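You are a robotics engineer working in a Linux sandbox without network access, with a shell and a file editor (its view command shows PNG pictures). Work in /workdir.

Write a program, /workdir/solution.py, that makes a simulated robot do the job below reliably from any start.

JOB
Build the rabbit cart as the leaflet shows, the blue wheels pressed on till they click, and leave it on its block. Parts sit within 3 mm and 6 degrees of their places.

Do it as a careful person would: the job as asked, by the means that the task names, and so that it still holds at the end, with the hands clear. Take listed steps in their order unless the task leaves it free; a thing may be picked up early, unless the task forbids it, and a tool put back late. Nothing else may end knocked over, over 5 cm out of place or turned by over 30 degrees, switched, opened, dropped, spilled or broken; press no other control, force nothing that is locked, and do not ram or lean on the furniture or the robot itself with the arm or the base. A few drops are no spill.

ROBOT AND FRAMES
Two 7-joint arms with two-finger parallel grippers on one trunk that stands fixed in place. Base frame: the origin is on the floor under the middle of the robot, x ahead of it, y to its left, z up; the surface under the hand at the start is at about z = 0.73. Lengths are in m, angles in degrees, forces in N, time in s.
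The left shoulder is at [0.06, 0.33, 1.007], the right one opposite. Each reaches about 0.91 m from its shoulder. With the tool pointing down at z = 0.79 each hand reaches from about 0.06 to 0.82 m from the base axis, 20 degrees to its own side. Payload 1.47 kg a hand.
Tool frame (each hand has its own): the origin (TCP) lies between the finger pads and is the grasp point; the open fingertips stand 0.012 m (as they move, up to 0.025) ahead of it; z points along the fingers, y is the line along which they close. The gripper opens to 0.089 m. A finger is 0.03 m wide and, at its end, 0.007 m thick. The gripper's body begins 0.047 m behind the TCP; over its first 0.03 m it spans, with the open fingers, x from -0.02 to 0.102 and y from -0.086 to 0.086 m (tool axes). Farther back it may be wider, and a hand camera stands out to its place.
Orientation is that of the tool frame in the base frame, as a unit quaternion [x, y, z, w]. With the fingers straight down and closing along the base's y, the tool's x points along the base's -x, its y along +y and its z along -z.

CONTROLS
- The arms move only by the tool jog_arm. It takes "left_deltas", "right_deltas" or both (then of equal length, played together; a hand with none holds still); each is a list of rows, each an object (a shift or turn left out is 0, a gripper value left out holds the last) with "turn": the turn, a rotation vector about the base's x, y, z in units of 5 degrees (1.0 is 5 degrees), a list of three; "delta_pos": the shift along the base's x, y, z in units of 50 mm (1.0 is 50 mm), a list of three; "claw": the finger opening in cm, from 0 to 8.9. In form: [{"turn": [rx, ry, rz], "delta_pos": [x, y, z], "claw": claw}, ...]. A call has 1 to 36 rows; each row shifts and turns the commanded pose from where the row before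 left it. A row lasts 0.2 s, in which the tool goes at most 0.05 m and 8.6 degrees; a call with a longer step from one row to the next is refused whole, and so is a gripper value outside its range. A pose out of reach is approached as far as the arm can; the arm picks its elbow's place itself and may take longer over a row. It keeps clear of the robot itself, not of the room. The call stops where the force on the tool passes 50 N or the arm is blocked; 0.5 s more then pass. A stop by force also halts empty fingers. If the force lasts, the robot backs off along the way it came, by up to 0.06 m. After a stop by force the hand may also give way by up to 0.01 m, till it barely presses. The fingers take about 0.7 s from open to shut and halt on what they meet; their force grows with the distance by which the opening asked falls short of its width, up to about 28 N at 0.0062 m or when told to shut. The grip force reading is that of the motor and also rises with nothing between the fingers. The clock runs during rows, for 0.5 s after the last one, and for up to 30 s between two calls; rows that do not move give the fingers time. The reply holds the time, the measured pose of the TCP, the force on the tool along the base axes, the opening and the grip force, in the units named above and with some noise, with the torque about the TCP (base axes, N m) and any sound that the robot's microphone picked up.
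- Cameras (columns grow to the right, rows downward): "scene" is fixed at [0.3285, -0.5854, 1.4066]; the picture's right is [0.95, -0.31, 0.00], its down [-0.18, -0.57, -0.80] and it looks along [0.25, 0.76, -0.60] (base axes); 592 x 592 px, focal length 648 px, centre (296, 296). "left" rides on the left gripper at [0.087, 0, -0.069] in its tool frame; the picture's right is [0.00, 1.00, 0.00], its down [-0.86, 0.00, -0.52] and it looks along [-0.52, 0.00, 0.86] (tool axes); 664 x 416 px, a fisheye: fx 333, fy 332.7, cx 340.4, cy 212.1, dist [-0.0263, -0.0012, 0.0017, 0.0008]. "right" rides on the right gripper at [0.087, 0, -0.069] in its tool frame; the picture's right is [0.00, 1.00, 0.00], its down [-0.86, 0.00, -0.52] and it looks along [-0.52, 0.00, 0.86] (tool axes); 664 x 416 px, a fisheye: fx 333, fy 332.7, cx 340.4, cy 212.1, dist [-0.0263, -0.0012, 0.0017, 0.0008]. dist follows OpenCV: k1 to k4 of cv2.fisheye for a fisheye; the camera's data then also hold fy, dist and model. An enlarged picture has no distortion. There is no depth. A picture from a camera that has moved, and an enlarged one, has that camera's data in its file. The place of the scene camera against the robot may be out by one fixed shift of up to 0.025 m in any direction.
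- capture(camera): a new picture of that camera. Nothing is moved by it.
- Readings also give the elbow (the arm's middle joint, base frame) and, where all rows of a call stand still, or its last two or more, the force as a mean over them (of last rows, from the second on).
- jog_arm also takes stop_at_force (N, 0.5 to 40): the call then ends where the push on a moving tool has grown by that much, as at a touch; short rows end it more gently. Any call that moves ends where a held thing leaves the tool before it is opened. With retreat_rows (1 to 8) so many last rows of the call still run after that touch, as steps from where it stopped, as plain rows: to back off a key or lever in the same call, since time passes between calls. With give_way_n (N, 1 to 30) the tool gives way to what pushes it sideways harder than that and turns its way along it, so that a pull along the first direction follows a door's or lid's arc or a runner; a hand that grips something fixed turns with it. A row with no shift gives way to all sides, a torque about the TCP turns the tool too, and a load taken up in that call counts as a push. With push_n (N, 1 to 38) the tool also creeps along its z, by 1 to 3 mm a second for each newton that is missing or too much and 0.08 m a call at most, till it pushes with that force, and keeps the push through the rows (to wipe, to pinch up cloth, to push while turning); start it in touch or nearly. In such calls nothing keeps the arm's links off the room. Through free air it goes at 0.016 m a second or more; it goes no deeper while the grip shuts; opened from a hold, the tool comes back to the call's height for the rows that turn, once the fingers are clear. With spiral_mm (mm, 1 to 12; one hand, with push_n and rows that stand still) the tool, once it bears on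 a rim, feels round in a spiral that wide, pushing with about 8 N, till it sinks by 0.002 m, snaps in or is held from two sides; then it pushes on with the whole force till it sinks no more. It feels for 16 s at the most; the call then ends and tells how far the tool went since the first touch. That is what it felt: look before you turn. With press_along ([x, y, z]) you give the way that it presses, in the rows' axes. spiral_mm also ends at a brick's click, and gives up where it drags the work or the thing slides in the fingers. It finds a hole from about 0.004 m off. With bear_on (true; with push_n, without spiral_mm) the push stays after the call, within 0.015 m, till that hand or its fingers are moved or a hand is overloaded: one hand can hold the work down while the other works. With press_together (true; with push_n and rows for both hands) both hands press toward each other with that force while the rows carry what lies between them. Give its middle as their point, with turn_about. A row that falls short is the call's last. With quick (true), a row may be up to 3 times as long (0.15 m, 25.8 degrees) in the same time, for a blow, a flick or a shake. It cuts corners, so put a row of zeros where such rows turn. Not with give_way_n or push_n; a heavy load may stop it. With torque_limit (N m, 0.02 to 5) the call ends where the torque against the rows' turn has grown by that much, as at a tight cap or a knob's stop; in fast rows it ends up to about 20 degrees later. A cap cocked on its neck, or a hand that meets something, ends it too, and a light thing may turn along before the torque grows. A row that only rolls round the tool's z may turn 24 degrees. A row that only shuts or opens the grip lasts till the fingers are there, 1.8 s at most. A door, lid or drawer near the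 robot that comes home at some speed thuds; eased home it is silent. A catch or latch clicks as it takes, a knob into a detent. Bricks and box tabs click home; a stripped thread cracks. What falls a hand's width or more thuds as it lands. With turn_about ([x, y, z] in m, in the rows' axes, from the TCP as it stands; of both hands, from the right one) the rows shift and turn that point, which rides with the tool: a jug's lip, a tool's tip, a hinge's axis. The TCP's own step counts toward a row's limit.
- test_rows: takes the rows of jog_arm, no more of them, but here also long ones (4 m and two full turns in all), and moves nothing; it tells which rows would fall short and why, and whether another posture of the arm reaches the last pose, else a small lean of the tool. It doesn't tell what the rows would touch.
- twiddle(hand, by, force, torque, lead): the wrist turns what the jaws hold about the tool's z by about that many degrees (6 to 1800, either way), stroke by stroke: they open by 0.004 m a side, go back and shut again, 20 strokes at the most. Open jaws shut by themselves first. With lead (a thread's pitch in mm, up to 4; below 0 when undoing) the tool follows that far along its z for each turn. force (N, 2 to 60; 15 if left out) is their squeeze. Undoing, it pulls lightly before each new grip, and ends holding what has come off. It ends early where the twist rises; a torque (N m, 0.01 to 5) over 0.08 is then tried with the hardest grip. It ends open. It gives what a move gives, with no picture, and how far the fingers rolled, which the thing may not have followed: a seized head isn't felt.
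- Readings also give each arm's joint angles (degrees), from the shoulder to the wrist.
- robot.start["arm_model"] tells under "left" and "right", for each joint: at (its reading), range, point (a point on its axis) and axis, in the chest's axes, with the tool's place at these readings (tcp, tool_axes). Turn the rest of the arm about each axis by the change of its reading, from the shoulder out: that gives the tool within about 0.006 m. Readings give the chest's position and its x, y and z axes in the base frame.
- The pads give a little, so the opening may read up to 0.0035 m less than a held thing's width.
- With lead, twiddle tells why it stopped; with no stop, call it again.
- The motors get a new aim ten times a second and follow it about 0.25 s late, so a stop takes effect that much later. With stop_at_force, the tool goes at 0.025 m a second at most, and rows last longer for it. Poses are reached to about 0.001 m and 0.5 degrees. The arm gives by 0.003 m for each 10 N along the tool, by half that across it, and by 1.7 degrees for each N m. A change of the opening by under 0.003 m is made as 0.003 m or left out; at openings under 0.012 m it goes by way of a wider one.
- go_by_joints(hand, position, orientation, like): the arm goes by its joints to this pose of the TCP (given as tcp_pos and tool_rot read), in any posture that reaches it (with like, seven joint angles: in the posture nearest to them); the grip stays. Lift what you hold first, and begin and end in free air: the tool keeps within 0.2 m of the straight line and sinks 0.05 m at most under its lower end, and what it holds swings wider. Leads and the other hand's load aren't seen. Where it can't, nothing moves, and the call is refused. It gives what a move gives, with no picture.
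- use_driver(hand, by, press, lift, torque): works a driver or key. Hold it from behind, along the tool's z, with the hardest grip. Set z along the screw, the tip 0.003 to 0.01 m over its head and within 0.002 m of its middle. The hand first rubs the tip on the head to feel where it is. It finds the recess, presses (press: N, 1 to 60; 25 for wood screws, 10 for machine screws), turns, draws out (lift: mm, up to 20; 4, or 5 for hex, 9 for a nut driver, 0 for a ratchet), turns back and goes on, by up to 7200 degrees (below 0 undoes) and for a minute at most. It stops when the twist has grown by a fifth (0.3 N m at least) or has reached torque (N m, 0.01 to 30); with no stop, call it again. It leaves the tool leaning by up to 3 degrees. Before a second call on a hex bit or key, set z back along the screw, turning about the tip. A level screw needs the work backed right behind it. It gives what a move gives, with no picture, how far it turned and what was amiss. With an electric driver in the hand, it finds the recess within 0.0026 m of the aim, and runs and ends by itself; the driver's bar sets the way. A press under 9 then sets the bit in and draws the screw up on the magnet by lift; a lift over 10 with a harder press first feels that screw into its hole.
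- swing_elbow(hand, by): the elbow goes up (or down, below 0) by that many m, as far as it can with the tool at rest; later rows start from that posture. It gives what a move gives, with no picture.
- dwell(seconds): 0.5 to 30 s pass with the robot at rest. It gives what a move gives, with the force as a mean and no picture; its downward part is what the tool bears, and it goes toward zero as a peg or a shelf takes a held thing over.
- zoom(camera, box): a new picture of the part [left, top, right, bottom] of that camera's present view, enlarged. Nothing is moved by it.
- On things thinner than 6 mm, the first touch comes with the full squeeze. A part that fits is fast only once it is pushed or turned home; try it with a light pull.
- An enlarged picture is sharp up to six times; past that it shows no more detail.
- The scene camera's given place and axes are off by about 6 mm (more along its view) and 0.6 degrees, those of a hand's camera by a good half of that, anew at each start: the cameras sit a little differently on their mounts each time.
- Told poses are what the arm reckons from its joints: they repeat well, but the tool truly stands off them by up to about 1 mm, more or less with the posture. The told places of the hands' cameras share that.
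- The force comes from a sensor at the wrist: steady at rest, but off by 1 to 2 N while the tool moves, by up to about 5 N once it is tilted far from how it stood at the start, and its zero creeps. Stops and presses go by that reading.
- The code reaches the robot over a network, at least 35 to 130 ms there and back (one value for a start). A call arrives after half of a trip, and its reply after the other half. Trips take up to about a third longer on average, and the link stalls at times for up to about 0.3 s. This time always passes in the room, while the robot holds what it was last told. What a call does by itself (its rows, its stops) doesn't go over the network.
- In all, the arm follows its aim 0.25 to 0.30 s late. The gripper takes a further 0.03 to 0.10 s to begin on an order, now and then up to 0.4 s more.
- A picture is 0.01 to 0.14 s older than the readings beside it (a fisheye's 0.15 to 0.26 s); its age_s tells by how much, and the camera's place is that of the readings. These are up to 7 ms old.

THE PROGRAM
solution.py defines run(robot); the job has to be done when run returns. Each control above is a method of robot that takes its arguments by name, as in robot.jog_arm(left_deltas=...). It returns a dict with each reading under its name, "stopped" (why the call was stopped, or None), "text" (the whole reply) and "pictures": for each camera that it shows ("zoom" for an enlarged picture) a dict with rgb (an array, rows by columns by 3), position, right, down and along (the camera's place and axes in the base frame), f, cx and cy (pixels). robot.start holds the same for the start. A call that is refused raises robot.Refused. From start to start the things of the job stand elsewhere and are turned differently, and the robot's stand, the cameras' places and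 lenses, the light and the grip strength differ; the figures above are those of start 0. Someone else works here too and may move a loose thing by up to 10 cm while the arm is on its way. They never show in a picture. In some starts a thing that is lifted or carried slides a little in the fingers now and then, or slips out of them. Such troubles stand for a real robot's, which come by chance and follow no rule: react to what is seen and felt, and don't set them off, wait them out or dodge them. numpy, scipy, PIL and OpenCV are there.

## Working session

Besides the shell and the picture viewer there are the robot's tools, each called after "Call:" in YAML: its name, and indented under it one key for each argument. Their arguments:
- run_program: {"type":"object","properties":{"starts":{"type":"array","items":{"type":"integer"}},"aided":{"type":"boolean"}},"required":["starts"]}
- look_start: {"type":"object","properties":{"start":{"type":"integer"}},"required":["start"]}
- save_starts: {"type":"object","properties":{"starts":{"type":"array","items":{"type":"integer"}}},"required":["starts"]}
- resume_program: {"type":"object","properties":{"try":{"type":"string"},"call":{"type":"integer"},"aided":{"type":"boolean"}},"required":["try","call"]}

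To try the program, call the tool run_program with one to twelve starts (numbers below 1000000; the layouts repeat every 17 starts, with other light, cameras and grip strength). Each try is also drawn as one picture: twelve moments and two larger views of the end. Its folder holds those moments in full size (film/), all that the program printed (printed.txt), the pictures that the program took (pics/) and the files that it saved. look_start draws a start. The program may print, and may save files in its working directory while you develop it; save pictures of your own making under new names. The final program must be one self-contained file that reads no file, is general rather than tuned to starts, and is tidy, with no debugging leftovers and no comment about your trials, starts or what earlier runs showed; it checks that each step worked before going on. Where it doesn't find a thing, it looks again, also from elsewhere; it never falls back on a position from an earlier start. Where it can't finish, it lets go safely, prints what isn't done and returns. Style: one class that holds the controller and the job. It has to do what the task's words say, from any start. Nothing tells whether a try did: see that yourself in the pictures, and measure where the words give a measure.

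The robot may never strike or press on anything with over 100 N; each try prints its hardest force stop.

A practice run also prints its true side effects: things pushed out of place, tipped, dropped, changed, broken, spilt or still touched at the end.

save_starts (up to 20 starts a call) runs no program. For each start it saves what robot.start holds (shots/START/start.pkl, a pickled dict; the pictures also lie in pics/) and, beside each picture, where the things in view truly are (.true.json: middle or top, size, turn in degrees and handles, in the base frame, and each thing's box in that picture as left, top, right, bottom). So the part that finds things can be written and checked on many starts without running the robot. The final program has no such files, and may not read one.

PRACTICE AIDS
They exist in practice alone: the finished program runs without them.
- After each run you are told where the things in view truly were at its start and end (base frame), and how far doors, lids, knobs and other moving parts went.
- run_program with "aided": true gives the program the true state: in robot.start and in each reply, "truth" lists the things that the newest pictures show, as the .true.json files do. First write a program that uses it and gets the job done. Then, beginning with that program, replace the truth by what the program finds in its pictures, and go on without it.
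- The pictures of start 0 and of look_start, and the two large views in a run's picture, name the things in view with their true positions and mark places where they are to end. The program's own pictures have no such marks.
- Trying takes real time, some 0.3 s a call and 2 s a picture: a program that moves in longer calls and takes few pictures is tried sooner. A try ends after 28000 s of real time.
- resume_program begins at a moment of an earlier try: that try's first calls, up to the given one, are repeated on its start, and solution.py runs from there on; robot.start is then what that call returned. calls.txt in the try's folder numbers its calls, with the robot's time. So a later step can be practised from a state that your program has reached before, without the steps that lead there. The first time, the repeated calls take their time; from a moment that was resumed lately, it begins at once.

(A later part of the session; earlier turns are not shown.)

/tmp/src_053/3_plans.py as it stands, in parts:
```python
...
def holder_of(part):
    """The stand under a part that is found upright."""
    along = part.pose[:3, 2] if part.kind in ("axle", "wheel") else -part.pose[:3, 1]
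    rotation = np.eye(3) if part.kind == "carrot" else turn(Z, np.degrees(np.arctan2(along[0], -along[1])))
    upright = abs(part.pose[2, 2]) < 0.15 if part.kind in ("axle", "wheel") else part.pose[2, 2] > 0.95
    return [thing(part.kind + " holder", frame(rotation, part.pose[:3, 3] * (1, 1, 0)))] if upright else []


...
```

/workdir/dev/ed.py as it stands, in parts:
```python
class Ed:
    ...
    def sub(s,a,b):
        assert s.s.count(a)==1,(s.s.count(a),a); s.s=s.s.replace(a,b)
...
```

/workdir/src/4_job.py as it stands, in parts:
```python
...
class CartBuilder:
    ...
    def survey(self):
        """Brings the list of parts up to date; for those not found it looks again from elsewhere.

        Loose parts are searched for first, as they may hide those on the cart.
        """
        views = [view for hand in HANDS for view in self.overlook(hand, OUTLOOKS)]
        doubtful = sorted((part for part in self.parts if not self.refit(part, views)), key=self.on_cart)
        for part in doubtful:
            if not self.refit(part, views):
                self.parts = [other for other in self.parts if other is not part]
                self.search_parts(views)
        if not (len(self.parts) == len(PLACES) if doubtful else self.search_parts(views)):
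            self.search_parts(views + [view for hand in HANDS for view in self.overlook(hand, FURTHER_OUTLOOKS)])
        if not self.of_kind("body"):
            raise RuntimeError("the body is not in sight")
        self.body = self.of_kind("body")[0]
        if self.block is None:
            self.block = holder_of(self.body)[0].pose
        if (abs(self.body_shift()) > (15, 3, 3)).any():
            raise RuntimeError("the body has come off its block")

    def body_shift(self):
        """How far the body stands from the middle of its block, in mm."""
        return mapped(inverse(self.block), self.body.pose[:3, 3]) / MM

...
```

View /workdir/runs/056_start165/film.png

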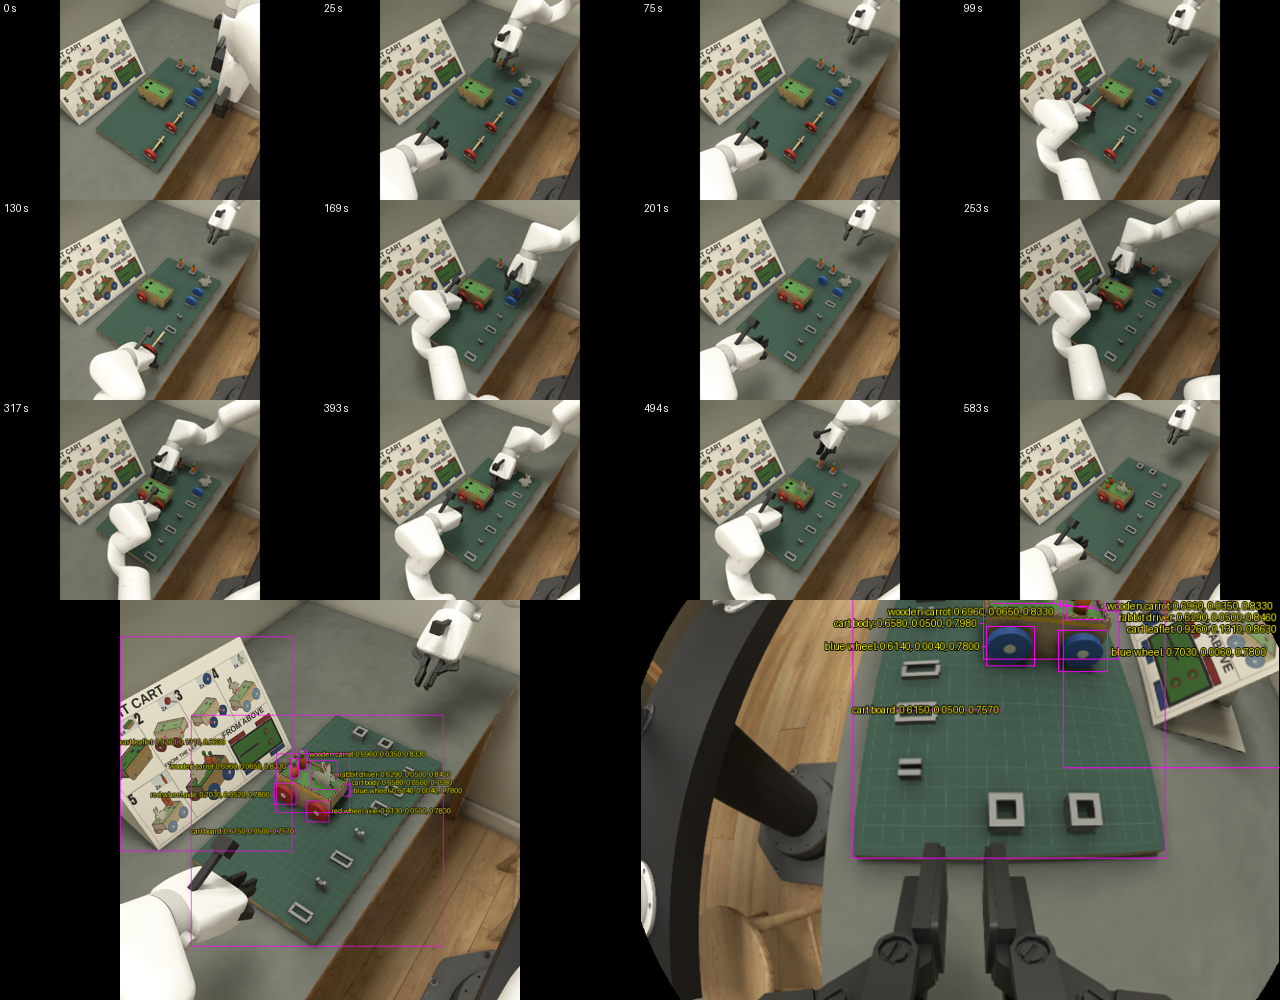

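```bash
cd /workdir && grep -nE "=watch_entry|=press|fit_part|mount_wheel|feel_for_slot|=survey|^ +body" runs/056_start165/log.txt | sed -E "s/grip .* body/body/" | cut -c1-170 | tail -50; for s in runs/056*; do echo $s $(grep -E "^ +body" $s/log.txt | sed -n '1p;$p' | cut -c1-35); done
```

```text
86: 102.2    =watch_entry {'gap': 92.04, 'miss': 0.12, 'angle': 0.23} body [45.3  0.2  0.3] z[-0.1  0.3 57.3] x[57.3  0.1  0.1] 0.4s
92: 104.4   =watch_entry {'gap': 80.05, 'miss': 0.24, 'angle': 0.23} body [45.4  0.2  0.4] z[-0.2  0.3 57.3] x[57.3  0.2  0.2] 0.4s
98: 108.8   =watch_entry {'gap': 22.04, 'miss': 0.23, 'angle': 0.28} body [45.2  0.2  0.1] z[-0.1  0.1 57.3] x[57.3  0.   0.1] 0.4s
106: 111.2   =watch_entry {'gap': 2.73, 'miss': 1.21, 'angle': 0.32} body [45.3  0.1 -0. ] z[-0.1 -0.  57.3] x[57.3 -0.2  0.1] 0.7s
112: 115.4 fit_part the front axle
132: 134.6   =watch_entry {'gap': 103.12, 'miss': 9.69, 'angle': 2.77} body [45.2  0.1  0.3] z[ 0.1  0.3 57.3] x[57.3 -0.2 -0.1] 0.5s
138: 137.2    =watch_entry {'gap': 92.43, 'miss': 0.62, 'angle': 0.37} body [45.3  0.3  0.6] z[ 0.   0.4 57.3] x[57.3 -0.2 -0. ] 0.6s
144: 139.6   =watch_entry {'gap': 79.81, 'miss': 0.56, 'angle': 0.24} body [45.3  0.2  0.6] z[ 0.   0.4 57.3] x[57.3 -0.2 -0. ] 0.4s
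150: 144.1   =watch_entry {'gap': 22.33, 'miss': 0.41, 'angle': 0.57} body [45.3 -0.1 -0. ] z[-0.   0.  57.3] x[57.3 -0.1  0. ] 0.4s
156: 146.5   =watch_entry {'gap': 2.87, 'miss': 0.61, 'angle': 0.63} body [45.7 -0.2  0. ] z[-0.   0.  57.3] x[57.3 -0.1  0. ] 0.4s
164: 150.6 mount_wheel the rear blue wheel
198: 181.4   =watch_entry {'gap': 33.52, 'miss': 10.82, 'angle': 1.02} body [45.6 -0.5  0.2] z[-0.   0.1 57.3] x[57.3 -0.1  0. ] 0.8s
200: 181.4  !! mount_wheel the wheel has slid too far in the fingers
234: 221.3 =survey 
235:        body [45.6 -0.2 -0.2] z[-0.  -0.  57.3] x[57.3 -0.1  0. ] 
243: 221.3 mount_wheel the rear blue wheel
276: 249.1   =watch_entry {'gap': 28.01, 'miss': 13.99, 'angle': 0.52} body [45.6 -0.5  0.1] z[-0.   0.1 57.3] x[57.3 -0.1  0. ] 1.7s
285: 253.0    =watch_entry {'gap': 14.7, 'miss': 0.27, 'angle': 0.46} body [45.5 -0.8  0.3] z[-0.   0.2 57.3] x[57.3 -0.1  0. ] 1.2s
294: 255.5    =watch_entry {'gap': 14.69, 'miss': 1.03, 'angle': 0.28} body [45.5 -0.7  0.2] z[-0.   0.3 57.3] x[57.3 -0.1  0. ] 0.9s
303: 258.3   =watch_entry {'gap': 1.4, 'miss': 1.68, 'angle': 0.17} body [45.6 -0.5  0.3] z[ 0.   0.2 57.3] x[57.3  0.  -0. ] 1.2s
338: 298.0  =press True 0.1s
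346: 301.2 mount_wheel the front blue wheel
380: 334.6   =watch_entry {'gap': 27.67, 'miss': 13.96, 'angle': 0.06} body [45.1  0.   0.4] z[-0.3 -0.  57.3] x[57.3  0.6  0.3] 1.2s
389: 340.3    =watch_entry {'gap': 13.66, 'miss': 1.49, 'angle': 0.79} body [45.3 -0.5  0.5] z[-0.5  0.7 57.3] x[57.3  0.9  0.5] 1.1s
398: 345.1    =watch_entry {'gap': 15.03, 'miss': 0.73, 'angle': 0.37} body [45.2 -0.3  0.4] z[-0.3  0.3 57.3] x[57.3  0.7  0.3] 1.0s
408: 348.0   =watch_entry {'gap': 0.77, 'miss': 0.87, 'angle': 0.7} body [44.7  0.1  0. ] z[ 0.1  0.  57.3] x[57.3  0.6 -0.1] 1.1s
443: 389.9  =press True 0.1s
451: 392.8 fit_part the rabbit
474: 420.1   =watch_entry {'gap': 51.32, 'miss': 5.24, 'angle': 6.39} body [45.2  0.2 -0.2] z[-0.1  0.  57.3] x[57.3  0.5  0.1] 3.5s
481: 427.3    =watch_entry {'gap': 24.43, 'miss': 0.53, 'angle': 0.44} body [45.2  0.1 -0.2] z[-0.   0.  57.3] x[57.3  0.4  0. ] 1.4s
485: 430.1   feel_for_slot the rabbit
491: 437.5   =watch_entry {'gap': 6.19, 'miss': 1.7, 'angle': 2.03} body [44.7  0.6 -0.1] z[-0.   0.1 57.3] x[57.3 -0.   0. ] 1.4s
496: 441.0   =watch_entry {'gap': 23.14, 'miss': 1.82, 'angle': 1.93} body [44.2  0.7 -0. ] z[ 0.1  0.1 57.3] x[57.3 -0.  -0.1] 1.0s
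503: 443.3    =watch_entry {'gap': 24.85, 'miss': 0.81, 'angle': 0.24} body [44.3  0.6 -0.2] z[-0.   0.  57.3] x[57.3  0.1  0. ] 1.3s
507: 446.0   feel_for_slot the rabbit
513: 451.7   =watch_entry {'gap': 11.01, 'miss': 1.4, 'angle': 2.32} body [43.7  0.3 -0.1] z[ 0.   0.1 57.3] x[57.3  0.5 -0. ] 1.5s
518: 455.2   =watch_entry {'gap': 25.74, 'miss': 1.83, 'angle': 2.59} body [44.   0.6 -0.2] z[-0.  -0.  57.3] x[57.3  0.2  0. ] 1.1s
525: 466.3    =watch_entry {'gap': 23.78, 'miss': 0.26, 'angle': 0.47} body [44.   0.6 -0.1] z[ 0.   0.  57.3] x[57.3  0.2 -0. ] 1.3s
529: 468.9   feel_for_slot the rabbit
535: 475.6   =watch_entry {'gap': 1.44, 'miss': 0.99, 'angle': 1.24} body [43.4  0.2 -0.2] z[-0.   0.1 57.3] x[57.3  0.7  0. ] 1.0s
542: 479.9 fit_part the first carrot
563: 509.7   =watch_entry {'gap': 54.17, 'miss': 0.85, 'angle': 0.65} body [43.4  0.2 -0.2] z[ 0.   0.1 57.3] x[57.3  0.7 -0. ] 0.9s
570: 513.1    =watch_entry {'gap': 28.1, 'miss': 0.49, 'angle': 0.73} body [43.4  0.4 -0.2] z[ 0.  -0.1 57.3] x[57.3  0.8 -0. ] 1.1s
577: 516.7   =watch_entry {'gap': 2.11, 'miss': 0.66, 'angle': 0.79} body [43.5  0.4 -0.3] z[-0.  -0.1 57.3] x[57.3  0.7  0. ] 1.0s
584: 521.0 fit_part the second carrot
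605: 544.8   =watch_entry {'gap': 54.89, 'miss': 0.59, 'angle': 1.19} body [43.3  0.6 -0.1] z[ 0.  -0.1 57.3] x[57.3  0.6 -0. ] 0.8s
612: 548.1    =watch_entry {'gap': 27.79, 'miss': 0.79, 'angle': 0.61} body [43.4  0.5 -0.1] z[-0.  -0.  57.3] x[57.3  0.7  0. ] 0.8s
619: 551.4   =watch_entry {'gap': 2.84, 'miss': 0.7, 'angle': 0.96} body [43.5  0.3 -0.1] z[ 0.  -0.  57.3] x[57.3  0.5 -0. ] 1.0s
650: 582.9 =survey 
651:        body [43.5  0.1 -0.2] z[ 0.  -0.  57.3] x[57.3  0.5 -0. ] 
runs/056_start162 body [45.3 0. -0.2] z[ 0. body [45.8 0.5 -0.2] z[ 0.
runs/056_start163 body [45.2 0.2 -0.2] z[-0. body [44.9 0.1 -0.2] z[ 0.
runs/056_start164 body [45.3 0.2 -0.2] z[-0. body [45.5 0. -0.2] z[ 0.
runs/056_start165 body [45.2 0.1 -0.2] z[ 0. body [43.5 0.1 -0.2] z[ 0.
runs/056_start166 body [45.2 0.2 -0.2] z[-0. body [44.6 0.1 -0.2] z[ 0.
runs/056_start167 body [45.3 0.1 -0.2] z[ 0. body [46.7 0.1 -0.2] z[ 0.
runs/056_start168 body [45.4 0.1 -0.2] z[-0. body [44.9 -0.4 -0.2] z[-0.
runs/056_start169 body [45.3 0.2 -0.2] z[ 0. body [44. -0.1 -0.2] z[ 0.
runs/056_start170 body [45.3 0.1 -0.2] z[-0. body [45. -0.3 -0.3] z[ 0.
runs/056_start171 body [45.2 0.2 -0.2] z[ 0. body [44.9 0. -0.2] z[-0.
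```

```bash
cd /workdir && cat runs/0{34,38,40,43,53,54,55,56}_*/printed.txt | grep -E "Mishap|Stopped|Not done" | sort | uniq -c | sort -rn; awk 'length>120' src/*.py | wc -l; python -m pyflakes solution.py 2>&1 | head; cat src/1_geometry.py
```

```text
     12 Mishap: no rabbit is in sight.
      6 Mishap: the wheel has slid too far in the fingers.
      6 Mishap: the rabbit slipped out of the fingers.
      6 Mishap: the carrot slipped out of the fingers.
      4 Not done: the rabbit, the first carrot, the second carrot.
      4 Mishap: the rabbit lies where it cannot be gripped.
      2 Mishap: the right hand met something on its way.
      1 Mishap: the rabbit is not where it was expected.
0
python3.13: No module named pyflakes
"""Builds the rabbit cart: two axles, two blue wheels, the rabbit and two carrots.

All poses are 4 x 4 matrices in the board's frame (origin in the middle of the mat, z up).
Things are modelled as coloured convex pieces. A hand's camera is located by the mat's grid, and
a thing by fitting its outline to the colour edges in the pictures.
"""
from collections import Counter
from contextlib import suppress
from functools import lru_cache
from itertools import product, takewhile
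from types import SimpleNamespace as Record

import cv2
import numpy as np
from scipy.linalg import block_diag
from scipy.ndimage import gaussian_filter, map_coordinates
from scipy.spatial import ConvexHull, cKDTree
from scipy.spatial.transform import Rotation

MM = 0.001
X, Y, Z = np.eye(3)
HANDS = ("left", "right")


# ---------------------------------------------------------------- poses

def turn(axis, degrees):
    return Rotation.from_rotvec(np.radians(degrees) * np.asarray(axis, float)).as_matrix()


def frame(rotation=np.eye(3), origin=(0, 0, 0)):
    pose = np.eye(4)
    pose[:3, :3], pose[:3, 3] = rotation, origin
    return pose


def shifted(pose, by):
    return frame(pose[:3, :3], pose[:3, 3] + by)


def turned(pose, rotation, about):
    return frame(rotation @ pose[:3, :3], about + rotation @ (pose[:3, 3] - about))


def inverse(pose):
    return frame(pose[:3, :3].T, -pose[:3, :3].T @ pose[:3, 3])


def mapped(pose, points):
    return np.asarray(points) @ pose[:3, :3].T + pose[:3, 3]


def unit(vectors):
    return vectors / (np.linalg.norm(vectors, axis=-1, keepdims=True) + 1e-12)


def turn_between(start, end):
    """The rotation vector, in degrees, that takes one pose's axes to the other's."""
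    return np.degrees(Rotation.from_matrix(end[:3, :3] @ start[:3, :3].T).as_rotvec())


def angle_between(a, b):
    return np.degrees(np.arctan2(np.linalg.norm(np.cross(a, b)), np.dot(a, b)))


def swing(a, b):
    """The smallest rotation that takes direction a to direction b."""
    return turn(unit(np.cross(a, b)), angle_between(a, b))


def tool_axes(heading, lean):
    """Fingers down with the camera toward `heading`, then leaning so that the camera comes on top."""
    return turn(Z, heading) @ turn(X, 180) @ turn(Y, lean)


# ---------------------------------------------------------------- shapes (sizes in mm)

def piece(colour, corners):
    corners = np.array(corners, float) * MM
    hull = ConvexHull(corners)
    centre = (corners.min(0) + corners.max(0)) / 2
    return Record(colour=colour, corners=corners[hull.vertices], centre=centre,
                  radius=np.linalg.norm(corners - centre, axis=1).max(),
                  planes=np.unique(hull.equations.round(7), axis=0),
                  triangles=corners[hull.simplices], normals=hull.equations[:, :3])


def box(colour, xs, ys, zs):
    return piece(colour, [(x, y, z) for x in xs for y in ys for z in zs])


def oval(u, v, long, short=None, lean=0):
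    t = np.linspace(0, 2 * np.pi, 32, endpoint=False)
    rim = np.c_[long * np.cos(t), (short or long) * np.sin(t)]
    return rim @ turn(Z, lean)[:2, :2].T + (u, v)


def lathe(colour, profile, x=0, y=0):
    """A round piece along z, from (z, radius) pairs."""
    return piece(colour, [(u, v, z) for z, radius in profile for u, v in oval(x, y, radius)])


def plate(colour, outline, ys):
    """An (x, z) outline drawn out along y."""
    return piece(colour, [(x, y, z) for x, z in outline for y in ys])


def depth_inside(part, points):
    """How far each point lies inside a piece; below 0 outside it."""
    return -(points @ part.planes[:, :3].T + part.planes[:, 3]).max(-1)


def shape(pieces, spacing=2.5):
    """A thing's pieces, with points spread evenly over its outer skin."""
    random = np.random.default_rng(0)
    points, normals, colours = [], [], []
    for part in pieces:
        a, b, c = part.triangles.transpose(1, 0, 2)
        ends = np.cumsum(np.linalg.norm(np.cross(b - a, c - a), axis=1) / 2 / (spacing * MM) ** 2)
        index = np.searchsorted(ends, np.arange(0.5, ends[-1]))
        skin = np.einsum("nk,nkd->nd", random.dirichlet([1, 1, 1], len(index)), part.triangles[index])
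        bare = np.ones(len(index), bool)
        for other in pieces:
            bare &= depth_inside(other, skin + 0.06 * MM * part.normals[index]) < 0
        points.append(skin[bare])
        normals.append(part.normals[index][bare])
        colours += [part.colour] * bare.sum()
    hull = piece("grey", np.vstack([part.corners for part in pieces]) / MM)
    return Record(pieces=pieces, skin=np.vstack(points), normals=np.vstack(normals),
                  colours=np.array(colours), hull=hull, corners=hull.corners, centre=hull.centre)


def wheel_pieces(colour):
    """A wheel about z, its cap toward -z."""
    return [lathe(colour, [(-6, 25.3), (-5.3, 26), (5.3, 26), (6, 25.3)]),
            lathe("grey", [(-6.1, 7), (-5, 7)])]


def rabbit_pieces():
    """The rabbit in the x-z plane, its nose toward -x and the foot of its tab at the origin."""
    outlines = [[(-8.4, 0), (8.4, 0), (11.1, 3.3), (11.1, 22), (-11.1, 22), (-11.1, 3.3)],
                np.vstack([oval(-21.1, 24.2, 4.3), oval(12, 24.2, 4.3)]),
                np.maximum(oval(4.3, 38.4, 22.3, 19.5), (-50, 20)), oval(26.8, 31.2, 6.2),
                oval(-16.6, 56.2, 14.7, 11.3, 10), oval(-14, 77, 15.9, 5, 93.5), oval(-4.4, 75.5, 17.3, 5.7, 68)]
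    layers = [("grey", (-2.5, -2.4)), ("card", (-2.4, 2.4)), ("grey", (2.4, 2.5))]
    return ([plate(colour, outline, ys) for outline in outlines for colour, ys in layers]
            + [plate("red", oval(-4.1, 77.4, 10.4, 2.2, 68), (side * 2.4, side * 2.6)) for side in (-1, 1)])


def body_pieces():
    """The body above the middle of its block, its slot toward -x; z counts from the mat."""
    wall = [(side * x, z) for side in (-1, 1) for x, z in [(62.2, 19.8), (72, 45.3), (72, 77)]]
    pieces = [plate("card", [(x, min(max(z, 34), 69.9)) for x, z in wall], (-33, 33)),
              box("green", (-67, 67), (-32.4, 32.4), (69, 70.05)),
              box("dark", (-41.1, -18.9), (-2.6, 2.6), (69, 70.1))]
    for side in (-1, 1):
        pieces += [plate("card", wall, (side * 32.4, side * 37.35)),
                   box("card", (side * 67, side * 72), (-33, 33), (60, 77)),
                   box("yellow", (-66, 66), (side * 37, side * 37.55), (65.1, 70.7)),
                   lathe("dark", [(69, 8.25), (70.1, 8.25)], 38, side * 15)]
        pieces += [plate("dark", oval(x, 31, 4.2), (side * 37, side * 37.4)) for x in (-45, 45)]
    return pieces


def finger_reach(width):
    """How far the fingertips stand ahead of the TCP at an opening, both in mm."""
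    return np.sqrt(55 ** 2 - (width / 2 - 9) ** 2) - 30.3


def finger_pieces(width):
    """The fingers as they look at an opening: pads, plates and backings, in the tool's frame."""
    def rounded(half_width, front, radius, length):
        corner = [(half_width - radius, 0), (half_width - 0.3 * radius, 0.3 * radius),
                  (half_width, radius), (half_width, length)]
        return [(side * x, front - back) for side in (-1, 1) for x, back in corner]

    tip = finger_reach(width)
    layers = [(rounded(14.2, tip - 1, 3, 37), 0, 1.8), (rounded(16.6, tip, 4, 41), 1.8, 6.9),
              (rounded(9, tip - 12.1, 0, 33), 6, 13.7)]
    return [plate("dark", outline, (side * (width / 2 + inner), side * (width / 2 + outer)))
            for side in (-1, 1) for outline, inner, outer in layers]


@lru_cache(maxsize=None)
def hand_pieces(width):
    """The room that the gripper takes up, in the tool's frame: four pieces of fingers, then the rest."""
    tip, half = finger_reach(width), width / 2
    finger = [(15.2, tip + 0.4), (16.6, tip - 4), (16.6, tip - 41)]
    links = [(half + 2, tip - 38), (half + 16, tip - 38), (half + 50, tip - 62), (half + 46, tip - 82), (10, -70)]
    return ([plate("grey", [(end * x, z) for end in (-1, 1) for x, z in finger], (side * half, side * (half + 7)))
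             for side in (-1, 1)]
            + [box("grey", (-9, 9), (side * half, side * (half + 13.7)), (tip - 12, tip - 45)) for side in (-1, 1)]
            + [piece("grey", [(x, side * y, z) for x in (-14, 14) for y, z in links]) for side in (-1, 1)]
            + [plate("grey", [(-19, -46), (27, -46), (-38, -150), (38, -150)], (-53, 53)),
               box("grey", (-57, -25), (-22, 22), (-118, -81)),
               plate("grey", [(70, -76), (97, -59), (113, -86), (86, -102)], (-15, 15)),
               plate("grey", [(30, -130), (30, -116), (88, -98), (80, -86)], (-7, 7)),
               lathe("grey", [(-150, 53), (-180, 53), (-240, 115), (-290, 115)])])


WHEEL_HOLDER = shape([box("grey", (-21, 21), (-12, 12), (0, 8))])
SHAPES = {
    "board": shape([box("mat", (-160, 160), (-280, 280), (-0.5, 0)),
                    box("card", (-160, 160), (-280, 280), (-20, -0.5))], 50),
    "leaflet": shape([plate("print", [(180, -20), (185, -20), (370, 260), (375, 260)], (-320, 320))], 12),
    "body": shape(body_pieces()),
    "axle": shape(wheel_pieces("red") + [lathe("bright", [(5, 3.95), (91.6, 3.95), (94.2, 2.3)])]),
    "wheel": shape(wheel_pieces("blue") + [lathe("dark", [(5, 4.1), (6.05, 4.1)])]),
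    "rabbit": shape(rabbit_pieces()),
    "carrot": shape([lathe("orange", [(0, 1), (8, 7.5), (46.4, 9.15), (52.2, 6.9)]),
                     lathe("green", [(52.2, 2.5), (70.2, 6.5), (74.1, 4)])]),
    "body holder": shape([box("card", (-28, 28), (-32, 32), (20, 34)), box("card", (-28, 28), (-37, 37), (0, 20))]),
    "axle holder": shape(WHEEL_HOLDER.pieces + [box("grey", (-10, 10), (-70, -63), (0, 29))]),
    "wheel holder": WHEEL_HOLDER,
    "rabbit holder": shape([box("grey", (-11, 11), (-9, 9), (0, 14))]),
    "carrot holder": shape([box("grey", (-14.5, 14.5), (-14.5, 14.5), (0, 20))]),
}
MARKS = {"body": "green", "axle": "red", "wheel": "blue", "carrot": "orange", "rabbit": "grey"}


def thing(kind, pose):
    return Record(kind=kind, pieces=SHAPES[kind].pieces, pose=pose)


def middle(item):
    return mapped(item.pose, SHAPES[item.kind].centre)


def ground(points):
    """The height of the mat, or of the table beside it, under points."""
    return np.where((abs(points[..., :2]) < (0.163, 0.283)).all(-1), 0, -0.02)


def depth_in(things, points):
    """How far each point lies inside any of the things; below 0 outside them all."""
    depth = np.full(len(points), -1.0)
    for item in things:
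        local, hull = mapped(inverse(item.pose), points), SHAPES[item.kind].hull
        near = np.flatnonzero(((local > hull.corners.min(0) - MM) & (local < hull.corners.max(0) + MM)).all(1))
        depth[near] = np.max([depth[near]] + [depth_inside(part, local[near]) for part in item.pieces], axis=0)
    return depth


def touches(pieces, pose, points, margin):
    """Whether any of the points comes within `margin` of the pieces at a pose."""
    def close(corners, points):
        return points[((points > corners.min(0) - margin) & (points < corners.max(0) + margin)).all(1)]

    local = mapped(inverse(pose), close(mapped(pose, np.vstack([part.corners for part in pieces])), points))
    return any((depth_inside(part, close(part.corners, local)) > -margin).any() for part in pieces)
```

```bash
cd /workdir && cat src/2_vision.py; sed -n 268,305p src/4_job.py
```

```text
# ---------------------------------------------------------------- pictures

TINTS = {"mat": (-0.33, -0.13), "green": (-0.45, -0.62), "red": (1.1, 0.0), "orange": (0.62, -0.9),
         "blue": (-0.55, 0.52), "card": (0.18, -0.42), "yellow": (0.2, -1.35), "grey": (0.0, -0.05)}
COLOURS = [*TINTS, "dark", "bright"]


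def make_view(picture, camera, cast):
    """A picture with a likeness map for each colour, and one of wide brown areas such as the floor.

    The mat's own tint tells the colour cast. Warm pixels whose red is overexposed are redder than they show.
    The rabbit is as grey as the table, but brighter: "dull" is above 0 on the table and below 0 on white.
    """
    rgb = cv2.GaussianBlur(picture["rgb"].astype(np.float32), (0, 0), 0.8)
    light = np.log(rgb + 8)
    tint = np.dstack([light[..., 0] - light[..., 1], light[..., 2] - light[..., 1]])
    sparse = tint[::4, ::4].reshape(-1, 2) - TINTS["mat"]
    for radius in (0.16, 0.12, 0.08):
        near = np.linalg.norm(sparse - cast, axis=1) < radius
        if near.mean() > 0.02:
            cast = np.median(sparse[near], axis=0)
    tint = (tint - np.float32(cast)) * np.clip((rgb.max(2, keepdims=True) - 12) / 24, 0, 1)
    tint[(rgb[..., 0] > 252) & (tint[..., 0] > 0.25), 0] += 0.2
    nearness = {name: (0.004 + ((tint - np.float32(value)) ** 2).sum(2)) ** -3 for name, value in TINTS.items()}
    total = sum(nearness.values())
    likeness = {name: value / total for name, value in nearness.items()}
    shine = light.max(2)
    table = np.median((shine + 0.25 * likeness["mat"])[likeness["mat"] + likeness["grey"] > 0.5])
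    likeness["dull"] = likeness["grey"] * np.clip((table + 0.22 - shine) / 0.25, -3, 1)
    likeness["dark"], likeness["bright"] = 4 - shine, shine - 4.5
    floor = cv2.morphologyEx(likeness["card"], cv2.MORPH_OPEN, np.ones((25, 25), np.uint8))
    return Record(rgb=rgb, likeness=likeness, floor=floor, cast=cast, camera=camera, f=picture["f"], hands=[],
                  middle=np.array([picture["cx"], picture["cy"]]) - 0.5, size=np.array(rgb.shape[1::-1]))


def camera_of(picture):
    u, _, v = np.linalg.svd(np.column_stack([picture["right"], picture["down"], picture["along"]]))
    return frame(u @ v, picture["position"])


def project(view, points):
    """Pixels and depths of points."""
    local = mapped(inverse(view.camera), points)
    depth = np.maximum(local[..., 2], 1e-4)
    return view.middle + view.f * local[..., :2] / depth[..., None], depth


def rays(view, pixels):
    flat = (np.asarray(pixels) - view.middle) / view.f
    return unit(np.concatenate([flat, np.ones_like(flat[..., :1])], -1)) @ view.camera[:3, :3].T


def in_picture(view, pixels, margin=0):
    return ((pixels >= margin) & (pixels <= view.size - 1 - margin)).all(-1)


def sample(image, pixels):
    return map_coordinates(image, [pixels[..., 1], pixels[..., 0]], order=1, mode="nearest")


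def first_hits(view, pixels, things):
    """Distance, colour and index of the thing that each pixel shows first."""
    directions = rays(view, pixels)
    distance = np.full(len(pixels), np.inf)
    colour, owner = np.full(len(pixels), "grey", "U6"), np.full(len(pixels), -1)
    for number, item in enumerate(things):
        eye = mapped(inverse(item.pose), view.camera[:3, 3])
        local = directions @ item.pose[:3, :3]
        for part in item.pieces:
            to_centre = part.centre - eye
            near = np.flatnonzero(to_centre @ to_centre - (local @ to_centre) ** 2 < part.radius ** 2)
            slope = local[near] @ part.planes[:, :3].T + 1e-12
            crossing = -(part.planes[:, :3] @ eye + part.planes[:, 3]) / slope
            enter = np.where(slope < 0, crossing, -np.inf).max(1)
            leave = np.where(slope > 0, crossing, np.inf).min(1)
            hit = (enter > 0.02) & (enter < leave) & (enter < distance[near])
            distance[near[hit]], colour[near[hit]], owner[near[hit]] = enter[hit], part.colour, number
    return distance, colour, owner


def outline(view, item, others):
    """Points of a thing's outline that show as colour edges, with the colours on both sides."""
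    eye = view.camera[:3, 3]
    points, tangents, inner = [np.zeros((0, 3))], [np.zeros((0, 3))], []
    for part in item.pieces:
        corners = mapped(item.pose, part.corners)
        local = (corners - eye) @ swing(Z, mapped(item.pose, part.centre) - eye)
        if local[:, 2].min() < 0.01:
            continue
        rim = corners[cv2.convexHull(np.float32(local[:, :2] / local[:, 2:]), returnPoints=False)[:, 0]]
        sides = np.roll(rim, -1, axis=0) - rim
        lengths = np.linalg.norm(np.cross(sides, unit(rim + sides / 2 - eye)), axis=1)
        ends = np.cumsum(lengths)
        spacing = max(3 * local[:, 2].mean() / view.f, MM)
        along = np.arange(spacing / 2, ends[-1], spacing)
        k = np.searchsorted(ends, along)
        points.append(rim[k] + sides[k] * (1 - (ends[k] - along) / lengths[k])[:, None])
        tangents.append(unit(sides[k]))
        inner += [part.colour] * len(k)
    points, inner = np.vstack(points), np.array(inner, "U6")
    pixels, _ = project(view, points)
    outward = unit(project(view, points + 0.1 * MM * np.vstack(tangents))[0] - pixels)[:, ::-1] * (1, -1)
    keep = in_picture(view, pixels, 6)
    points, outward, inner, pixels = points[keep], outward[keep], inner[keep], pixels[keep]
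    things = [item] + others + view.hands
    _, shown, owner = first_hits(view, pixels - 2.5 * outward, things)
    beyond, outer, _ = first_hits(view, pixels + 2.5 * outward, things)
    outer[np.isinf(beyond) & (sample(view.floor, pixels + 4 * outward) > 0.5)] = "card"
    _, _, rim_owner = first_hits(view, pixels - 0.2 * outward, things)
    distance = np.linalg.norm(points - eye, axis=1)
    keep = (shown == inner) & (owner == 0) & (rim_owner == 0) & (beyond > distance - 4 * MM)
    face = keep & (inner == "grey") & ((outer == "card") | np.isinf(beyond))
    if sample(view.likeness["dull"], pixels - 4 * outward)[face].sum() < 0:
        outer[face] = "dull"
    keep &= outer != inner
    return points[keep], outward[keep], inner[keep], outer[keep]


def peak(values, index):
    """Where between its neighbours each row's greatest value lies."""
    row = np.arange(len(values))
    before, top, after = (values[row, np.clip(index + k, 0, values.shape[1] - 1)] for k in (-1, 0, 1))
    return index + np.clip(0.5 * (after - before) / np.maximum(2 * top - before - after, 1e-9), -0.5, 0.5)


def sightings(view, points, pixels, across):
    """For points seen on lines through `pixels`: the planes through the camera that they lie in."""
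    normals = unit(np.cross(rays(view, pixels), rays(view, pixels + across[:, ::-1] * (1, -1))))
    pixel = project(view, points)[1] / view.f
    return np.c_[points, normals, normals @ view.camera[:3, 3], 0.4 * pixel + 0.03 * MM]


def edge_sightings(view, item, others, reach):
    """Looks up to `reach` across a thing's outline for its edges; also counts the places tried."""
    points, outward, inner, outer = outline(view, item, others)
    if not len(points):
        return np.zeros((0, 8)), 0
    pixels, depth = project(view, points)
    span = np.clip(reach * view.f / depth, 2.5, 70)[:, None]
    steps = np.arange(-int(span.max()) - 4, int(span.max()) + 5)
    line = pixels[:, None] + steps[:, None] * outward[:, None]
    contrast = np.zeros(line.shape[:2])
    for name, likeness in view.likeness.items():
        for side, sign in ((inner == name, 0.5), (outer == name, -0.5)):
            contrast[side] += sign * sample(likeness, line[side])
    score = sum(np.roll(contrast, k, 1) - np.roll(contrast, -k, 1) for k in (1, 2, 3)) / 3
    score *= (abs(steps) <= span) * (1 - 0.3 * abs(steps) / span)
    best = score.argmax(1)
    fine = np.arange(-3, 3.1, 0.5)
    line = pixels[:, None] + (steps[best, None] + fine)[..., None] * outward[:, None]
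    colours = np.stack([sample(view.rgb[..., k], line) for k in range(3)], -1)
    change = np.einsum("nsk,nk->ns", colours[:, 2:] - colours[:, :-2], unit(colours[:, -1] - colours[:, 0]))
    offset = steps[best] - 2.5 + 0.5 * peak(change, change[:, 1:-1].argmax(1) + 1)
    found = score.max(1) > 0.28
    return sightings(view, points, pixels + offset[:, None] * outward, outward)[found], len(points)


def board_sightings(view, reach):
    return edge_sightings(view, thing("board", np.eye(4)), [], reach)


def grid_sightings(view, reach):
    """Looks up to `reach` across the mat's grid lines for their bright ridges."""
    xs, ys = np.arange(-150, 151, 20), np.arange(-270, 271, 20)
    along_y = [(x, y + k, 0) for x in xs for y in ys[:-1] for k in (5, 10, 15)]
    along_x = [(x + k, y, 0) for x in xs[:-1] for y in ys for k in (5, 10, 15)]
    points = np.array(along_y + along_x) * MM
    directions = np.repeat([Y, X], [len(along_y), len(along_x)], axis=0)
    pixels, depth = project(view, points)
    tangent = unit(project(view, points + 0.1 * MM * directions)[0] - pixels)
    across = tangent[:, ::-1] * (1, -1)
    scale = abs(((project(view, points + MM * np.cross(directions, Z))[0] - pixels) * across).sum(1))
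    mat = cv2.erode(cv2.blur(view.likeness["mat"], (7, 7)), np.ones((9, 9), np.uint8))
    keep = in_picture(view, pixels, 8) & (sample(mat, pixels) > 0.6) & (scale > 0.6)
    if keep.sum() < 30:
        return np.zeros((0, 8)), 0
    points, pixels, tangent, across, scale = (a[keep] for a in (points, pixels, tangent, across, scale))
    grey, blur = np.log(view.rgb.mean(2) + 8), max(0.6, 0.25 * np.median(scale))
    ridges = gaussian_filter(grey, blur) - gaussian_filter(grey, 2 + 2 * blur)
    span = np.maximum(reach / MM * scale, 2)[:, None]
    steps = np.arange(-span.max() - 1, span.max() + 1, 0.5)
    line = pixels[:, None] + steps[:, None] * across[:, None]
    ridge = sum(sample(ridges, line + k * tangent[:, None]) for k in (-3, -1.5, 0, 1.5, 3)) / 5
    best = (ridge * (abs(steps) <= span)).argmax(1)
    offset = steps[0] + 0.5 * peak(ridge, best)
    found = ridge[np.arange(len(best)), best] > 0.008
    return sightings(view, points, pixels + offset[:, None] * across, across)[found], len(points)


def fit_pose(find, pose, centre, reaches, shift, tilt, axes=np.eye(3)):
    """Moves a pose till the points that find(pose, reach) gives lie in their planes.

    The pose is expected within `shift` (m) at `centre` and `tilt` (degrees) of where it starts, along `axes`.
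    Gives the pose, the share of the places tried that agree with it, and their number.
    """
    stiffness = block_diag(*(axes / np.square(spread) @ axes.T for spread in (shift, np.radians(tilt))))
    moved = np.zeros(6)
    for reach in reaches:
        seen, tried = find(pose, reach)
        if len(seen) < 8:
            return pose, 0.0, tried
        points, normals, offsets, noise = seen[:, :3], seen[:, 3:6], seen[:, 6], seen[:, 7]
        error = (points * normals).sum(1) - offsets
        slopes = np.c_[normals, np.cross(points - centre, normals)]
        step = np.zeros(6)
        for tolerance in reach * 0.6 ** np.arange(1, 7):
            weights = 0.1 / noise ** 2 / (1 + ((error + slopes @ step) / np.maximum(tolerance, noise)) ** 2)
            step = -np.linalg.solve((slopes.T * weights) @ slopes + stiffness,
                                    slopes.T @ (weights * error) + stiffness @ moved)
        pose = shifted(turned(pose, Rotation.from_rotvec(step[3:]).as_matrix(), centre), step[:3])
        centre, moved = centre + step[:3], moved + step
    agree = abs(error + slopes @ step) < 2 * noise + 0.15 * MM
    return pose, agree.sum() / tried, tried


def fit_thing(item, views, others, reach, *expected):
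    """Fits a thing's outline to the pictures; gives its pose, how well it agrees and on how many points."""
    def find(pose, within):
        seen = [edge_sightings(view, Record(pieces=item.pieces, pose=pose), others, within) for view in views]
        return np.vstack([rows for rows, _ in seen]), sum(tried for _, tried in seen)

    centre = mapped(item.pose, np.mean([part.centre for part in item.pieces], axis=0))
    reaches = [reach * 0.5 ** k for k in range(5) if reach * 0.5 ** k > MM] + [MM, 0.7 * MM]
    return fit_pose(find, item.pose, centre, reaches, *expected)


def convincing(kind):
    """The share of a thing's outline that agrees in a true fit, at the least; the rabbit's rim is corrugated."""
    return 0.48 if kind == "rabbit" else 0.55


def fit_camera(view, find, reaches, shift, tilt):
    """Moves a view's camera till the board is seen where it is; tells whether that worked."""
    camera = view.camera

    def in_old_frame(pose, reach):
        view.camera = inverse(pose) @ camera
        seen, tried = find(view, reach)
        normals = seen[:, 3:6] @ pose[:3, :3].T
        return np.c_[mapped(pose, seen[:, :3]), normals, normals @ camera[:3, 3], seen[:, 7]], tried

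    pose, agreement, _ = fit_pose(in_old_frame, np.eye(4), camera[:3, 3], reaches, shift, tilt)
    view.camera = inverse(pose) @ camera if agreement > 0.5 else camera
    return agreement > 0.5


def evidence(view, known):
    """Maps of how far each pixel speaks for a new thing of each colour (-1 to 1), and of the free depth there.

    A colour that is expected anyway says nothing: that of a known thing, the table's grey or the floor's brown.
    The flutes of corrugated card look grey, so grey counts only half against card.
    """
    def enlarged(image):
        return cv2.resize(cv2.dilate(np.float32(image).reshape(grid.shape[:2]), None), tuple(map(int, view.size)))

    grid = np.stack(np.meshgrid(*(np.arange(1.5, side, 4) for side in view.size)), -1)
    distance, expected, owner = first_hits(view, grid.reshape(-1, 2), known + view.hands)
    unknown, maps = enlarged(owner < 0), []
    for name in COLOURS:
        likeness = np.clip(view.likeness[name], 0, 1)
        support, doubt = likeness * (1 - enlarged(expected == name)), (1 - likeness) * (1 - unknown / 2)
        if name == "grey":
            support += np.clip(-3 * view.likeness["dull"], 0, 1) * (1 - enlarged(owner >= 0))
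        if name == "card":
            support *= 1 - unknown * view.floor
            doubt *= 1 - view.likeness["grey"] / 2
        maps.append(support - doubt)
    telling = (view.rgb.max(2) > 32) * (1 - enlarged(expected == "print"))
    return Record(maps=np.float16(telling * np.array(maps)), depth=enlarged(np.minimum(distance, 9)))


def cover(kind, rotations, centres, views, maps, count):
    """For each of many poses: how much of the thing's skin shows in its own colours."""
    if len(centres) * count > 100000:
        halves = zip(np.array_split(rotations, 2), np.array_split(centres, 2))
        return np.concatenate([cover(kind, *half, views, maps, count) for half in halves])
    model = SHAPES[kind]
    chosen = np.linspace(0, len(model.skin) - 1, count).astype(int)
    channels = np.array([COLOURS.index(name) for name in model.colours[chosen]])
    points = (model.skin[chosen] - model.centre) @ rotations.transpose(0, 2, 1) + centres[:, None]
    normals = model.normals[chosen] @ rotations.transpose(0, 2, 1)
    total = np.zeros(len(centres))
    for view, found in zip(views, maps):
        pixels, sight = project(view, points)[0], view.camera[:3, 3] - points
        column, row = np.clip(pixels + 0.5, 0, view.size - 1).astype(int).transpose(2, 0, 1)
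        shown = in_picture(view, pixels) & (np.linalg.norm(sight, axis=-1) < found.depth[row, column])
        total += (shown * np.maximum((normals * unit(sight)).sum(-1), 0) * found.maps[channels, row, column]).mean(1)
    return total


def guesses(kind, views, maps, random):
    """Turns and centres to start a search from, on the rays of unexplained pixels in the thing's colour."""
    channel, points = COLOURS.index(MARKS[kind]), [np.zeros((0, 3))]
    for view, found in zip(views, maps):
        spots = np.argwhere(cv2.erode(np.uint8(found.maps[channel] > 0.3), None))[:, ::-1]
        if len(spots):
            directions, eye = rays(view, random.choice(spots, 8000)), view.camera[:3, 3]
            heights = 0.11 * random.random(len(directions)) ** 2
            points.append(eye + directions * ((heights - eye[2]) / directions[:, 2])[:, None])
    points = np.vstack(points)
    points = points[(abs(points[:, :2]) < (0.22, 0.45)).all(1)]
    votes = random.random(len(points)) / 2
    for view, found in zip(views, maps):
        pixels = project(view, points)[0]
        votes += sample(np.float32(found.maps[channel]), pixels) * in_picture(view, pixels)
    points = np.repeat(points[np.argsort(-votes)[:600]], 6, axis=0)
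    rotations = Rotation.from_quat(random.normal(size=(len(points) + 1, 4))).as_matrix()[1:]
    model = SHAPES[kind]
    marks = random.choice(model.skin[model.colours == MARKS[kind]], len(points)) - model.centre
    return rotations, points - np.einsum("nij,nj->ni", rotations, marks)


def search(kind, views, known, near=None):
    """The pose in which a thing best explains the pictures, anywhere or close to `near`; else None."""
    random, model = np.random.default_rng(0), SHAPES[kind]
    maps = [evidence(view, known) for view in views]

    def scatter(rotations, centres, copies, shift, tilt):
        count = len(centres) * copies
        spread = random.random((count, 1)) * (np.arange(count) % copies > 0)[:, None]
        turns = Rotation.from_rotvec(spread * random.normal(0, np.radians(tilt), (count, 3))).as_matrix()
        rotations = turns @ np.repeat(rotations, copies, axis=0)
        centres = np.repeat(centres, copies, axis=0) + spread * random.normal(0, shift, (count, 3))
        foot = (rotations[:, 2] @ (model.corners - model.centre).T).min(1)
        centres[:, 2] = np.maximum(centres[:, 2], ground(centres) - foot)
        return rotations, centres, cover(kind, rotations, centres, views, maps, 250)

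    def fitted(rotation, centre):
        start = thing(kind, frame(rotation, centre - rotation @ model.centre))
        pose, agreement, tried = fit_thing(start, views, known, 6 * MM, 8 * MM, 15)
        area = cover(kind, pose[None, :3, :3], mapped(pose, [model.centre]), views, maps, 2000)[0]
        credible = agreement > convincing(kind) - 0.04 and tried > 40 and area > 0.03
        return Record(pose=pose, worth=agreement * area * credible)

    if near is None:
        rotations, centres = guesses(kind, views, maps, random)
        if not len(centres):
            return None
        rotations, centres, scores = scatter(rotations, centres, 1, 0, 0)
    else:
        rotations, centres, scores = scatter(near[None, :3, :3], mapped(near, [model.centre]), 2000, 15 * MM, 20)
    for keep, shift, tilt in [(60, 12, 40), (50, 10, 30), (40, 8, 25), (30, 6, 20), (20, 5, 15),
                              (16, 4, 10), (12, 3, 8), (10, 2, 6), (10, 2, 4)]:
        best = np.argsort(-scores)[:keep]
        copies = 900 // keep
        rotations, centres, scores = scatter(rotations[best], centres[best], copies, shift * MM, tilt)
        best = scores.reshape(keep, copies).argmax(1) + copies * np.arange(keep)
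        rotations, centres, scores = rotations[best], centres[best], scores[best]
    halves = [turn(axis, 180) for axis in (X, Y, Z) if near is None]
    rotations = np.array([rotation @ half for rotation in rotations for half in [np.eye(3), *halves]])
    centres = np.repeat(centres, len(halves) + 1, axis=0)
    order = np.argsort(-cover(kind, rotations, centres, views, maps, 2000))
    best = max((fitted(rotations[k], centres[k]) for k in order[:5]), key=lambda fit: fit.worth)
    flipped = [fitted(best.pose[:3, :3] @ half, mapped(best.pose, model.centre)) for half in halves]
    best = max([best, *flipped], key=lambda fit: fit.worth)
    return best.pose if best.worth else None
                self.align(hand, pose)
                self.mount[hand] = inverse(self.tool(hand)) @ view.camera @ inverse(view.in_tool)
                return
        raise RuntimeError(f"the {hand} camera does not show its fingers clearly")

    def set_up(self):
        """Brings the arms into their working posture, finds the board and calibrates the cameras."""
        for hand in sorted(HANDS, key=lambda name: SIDE[name] * self.told(name)[1, 3]):
            self.take_posture(hand, self.to_board[hand] @ frame(tool_axes(-90 * SIDE[hand], 40),
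                                                                (0.5, 0.3 * SIDE[hand], 1.0)))
            self.claw(hand, NARROW)
        for hand in HANDS:
            for shift in ((0.05, 0, 0.06), (0.05, -0.08 * SIDE[hand], 0.03), (-0.1, 0.12 * SIDE[hand], 0.03), None):
                if self.find_board(hand):
                    break
                if shift is None:
                    raise RuntimeError("the board is not in sight")
                self.move(hand, shifted(self.tool(hand), shift))
        for hand in HANDS:
            self.park(OTHER[hand])
            self.calibrate(hand)

    def overlook(self, hand, outlooks):
        """Wide pictures of the board from a hand, which then goes back to its end of it."""
        side, views = SIDE[hand], []
        for heading, lean, (x, y, z), (centre_x, centre_y), size in outlooks:
            self.move(hand, frame(tool_axes(heading * side, lean), (x, y * side, z)))
            views.append(self.look(hand, (centre_x, centre_y * side, 0), size))
        self.park(hand)
        return [view for view in views if view.located]

    def refit(self, part, views, reaches=(2, 6), hidden_will_do=False):
        """Updates a part's pose from pictures; tells whether they show it about where it was."""
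        held = self.holds(part)
        axes = self.tool(self.held.hand)[:3, :3] if held else np.eye(3)
        shift, tilt = np.array([(1, 0.15, 1), (0.2, 1, 0.2)] if held else np.ones((2, 3)))
        fits = []
        for reach in reaches:
```

```bash
cd /workdir && python - <<'E'
exec(open('/workdir/dev/ed.py').read())
with Ed(J) as e:
    e.sub('''        if self.block is None:
            self.block = holder_of(self.body)[0].pose
        if (abs(self.body_shift()) > (15, 3, 3)).any():
            raise RuntimeError("the body has come off its block")
''','''        self.block = next((item.pose for item in self.fixtures if item.kind == "body holder"), None)
        if self.block is None or (abs(self.body_shift()) > (15, 3, 3)).any():
            raise RuntimeError("the body is not on its block")
''')
E
grep -n "self.block is None" src/4_job.py; rm -rf /tmp/src_057; cp -r src /tmp/src_057; ./mk.sh dev; du -sh runs; df -h /workdir | tail -1
```

```text
346:        if self.block is None or (abs(self.body_shift()) > (15, 3, 3)).any():
361:                self.fixtures += holder_of(self.parts[-1]) if self.block is None else []
821:        if self.block is None:
14G	runs
/dev/vda        252G   15G   67G  19% /
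```

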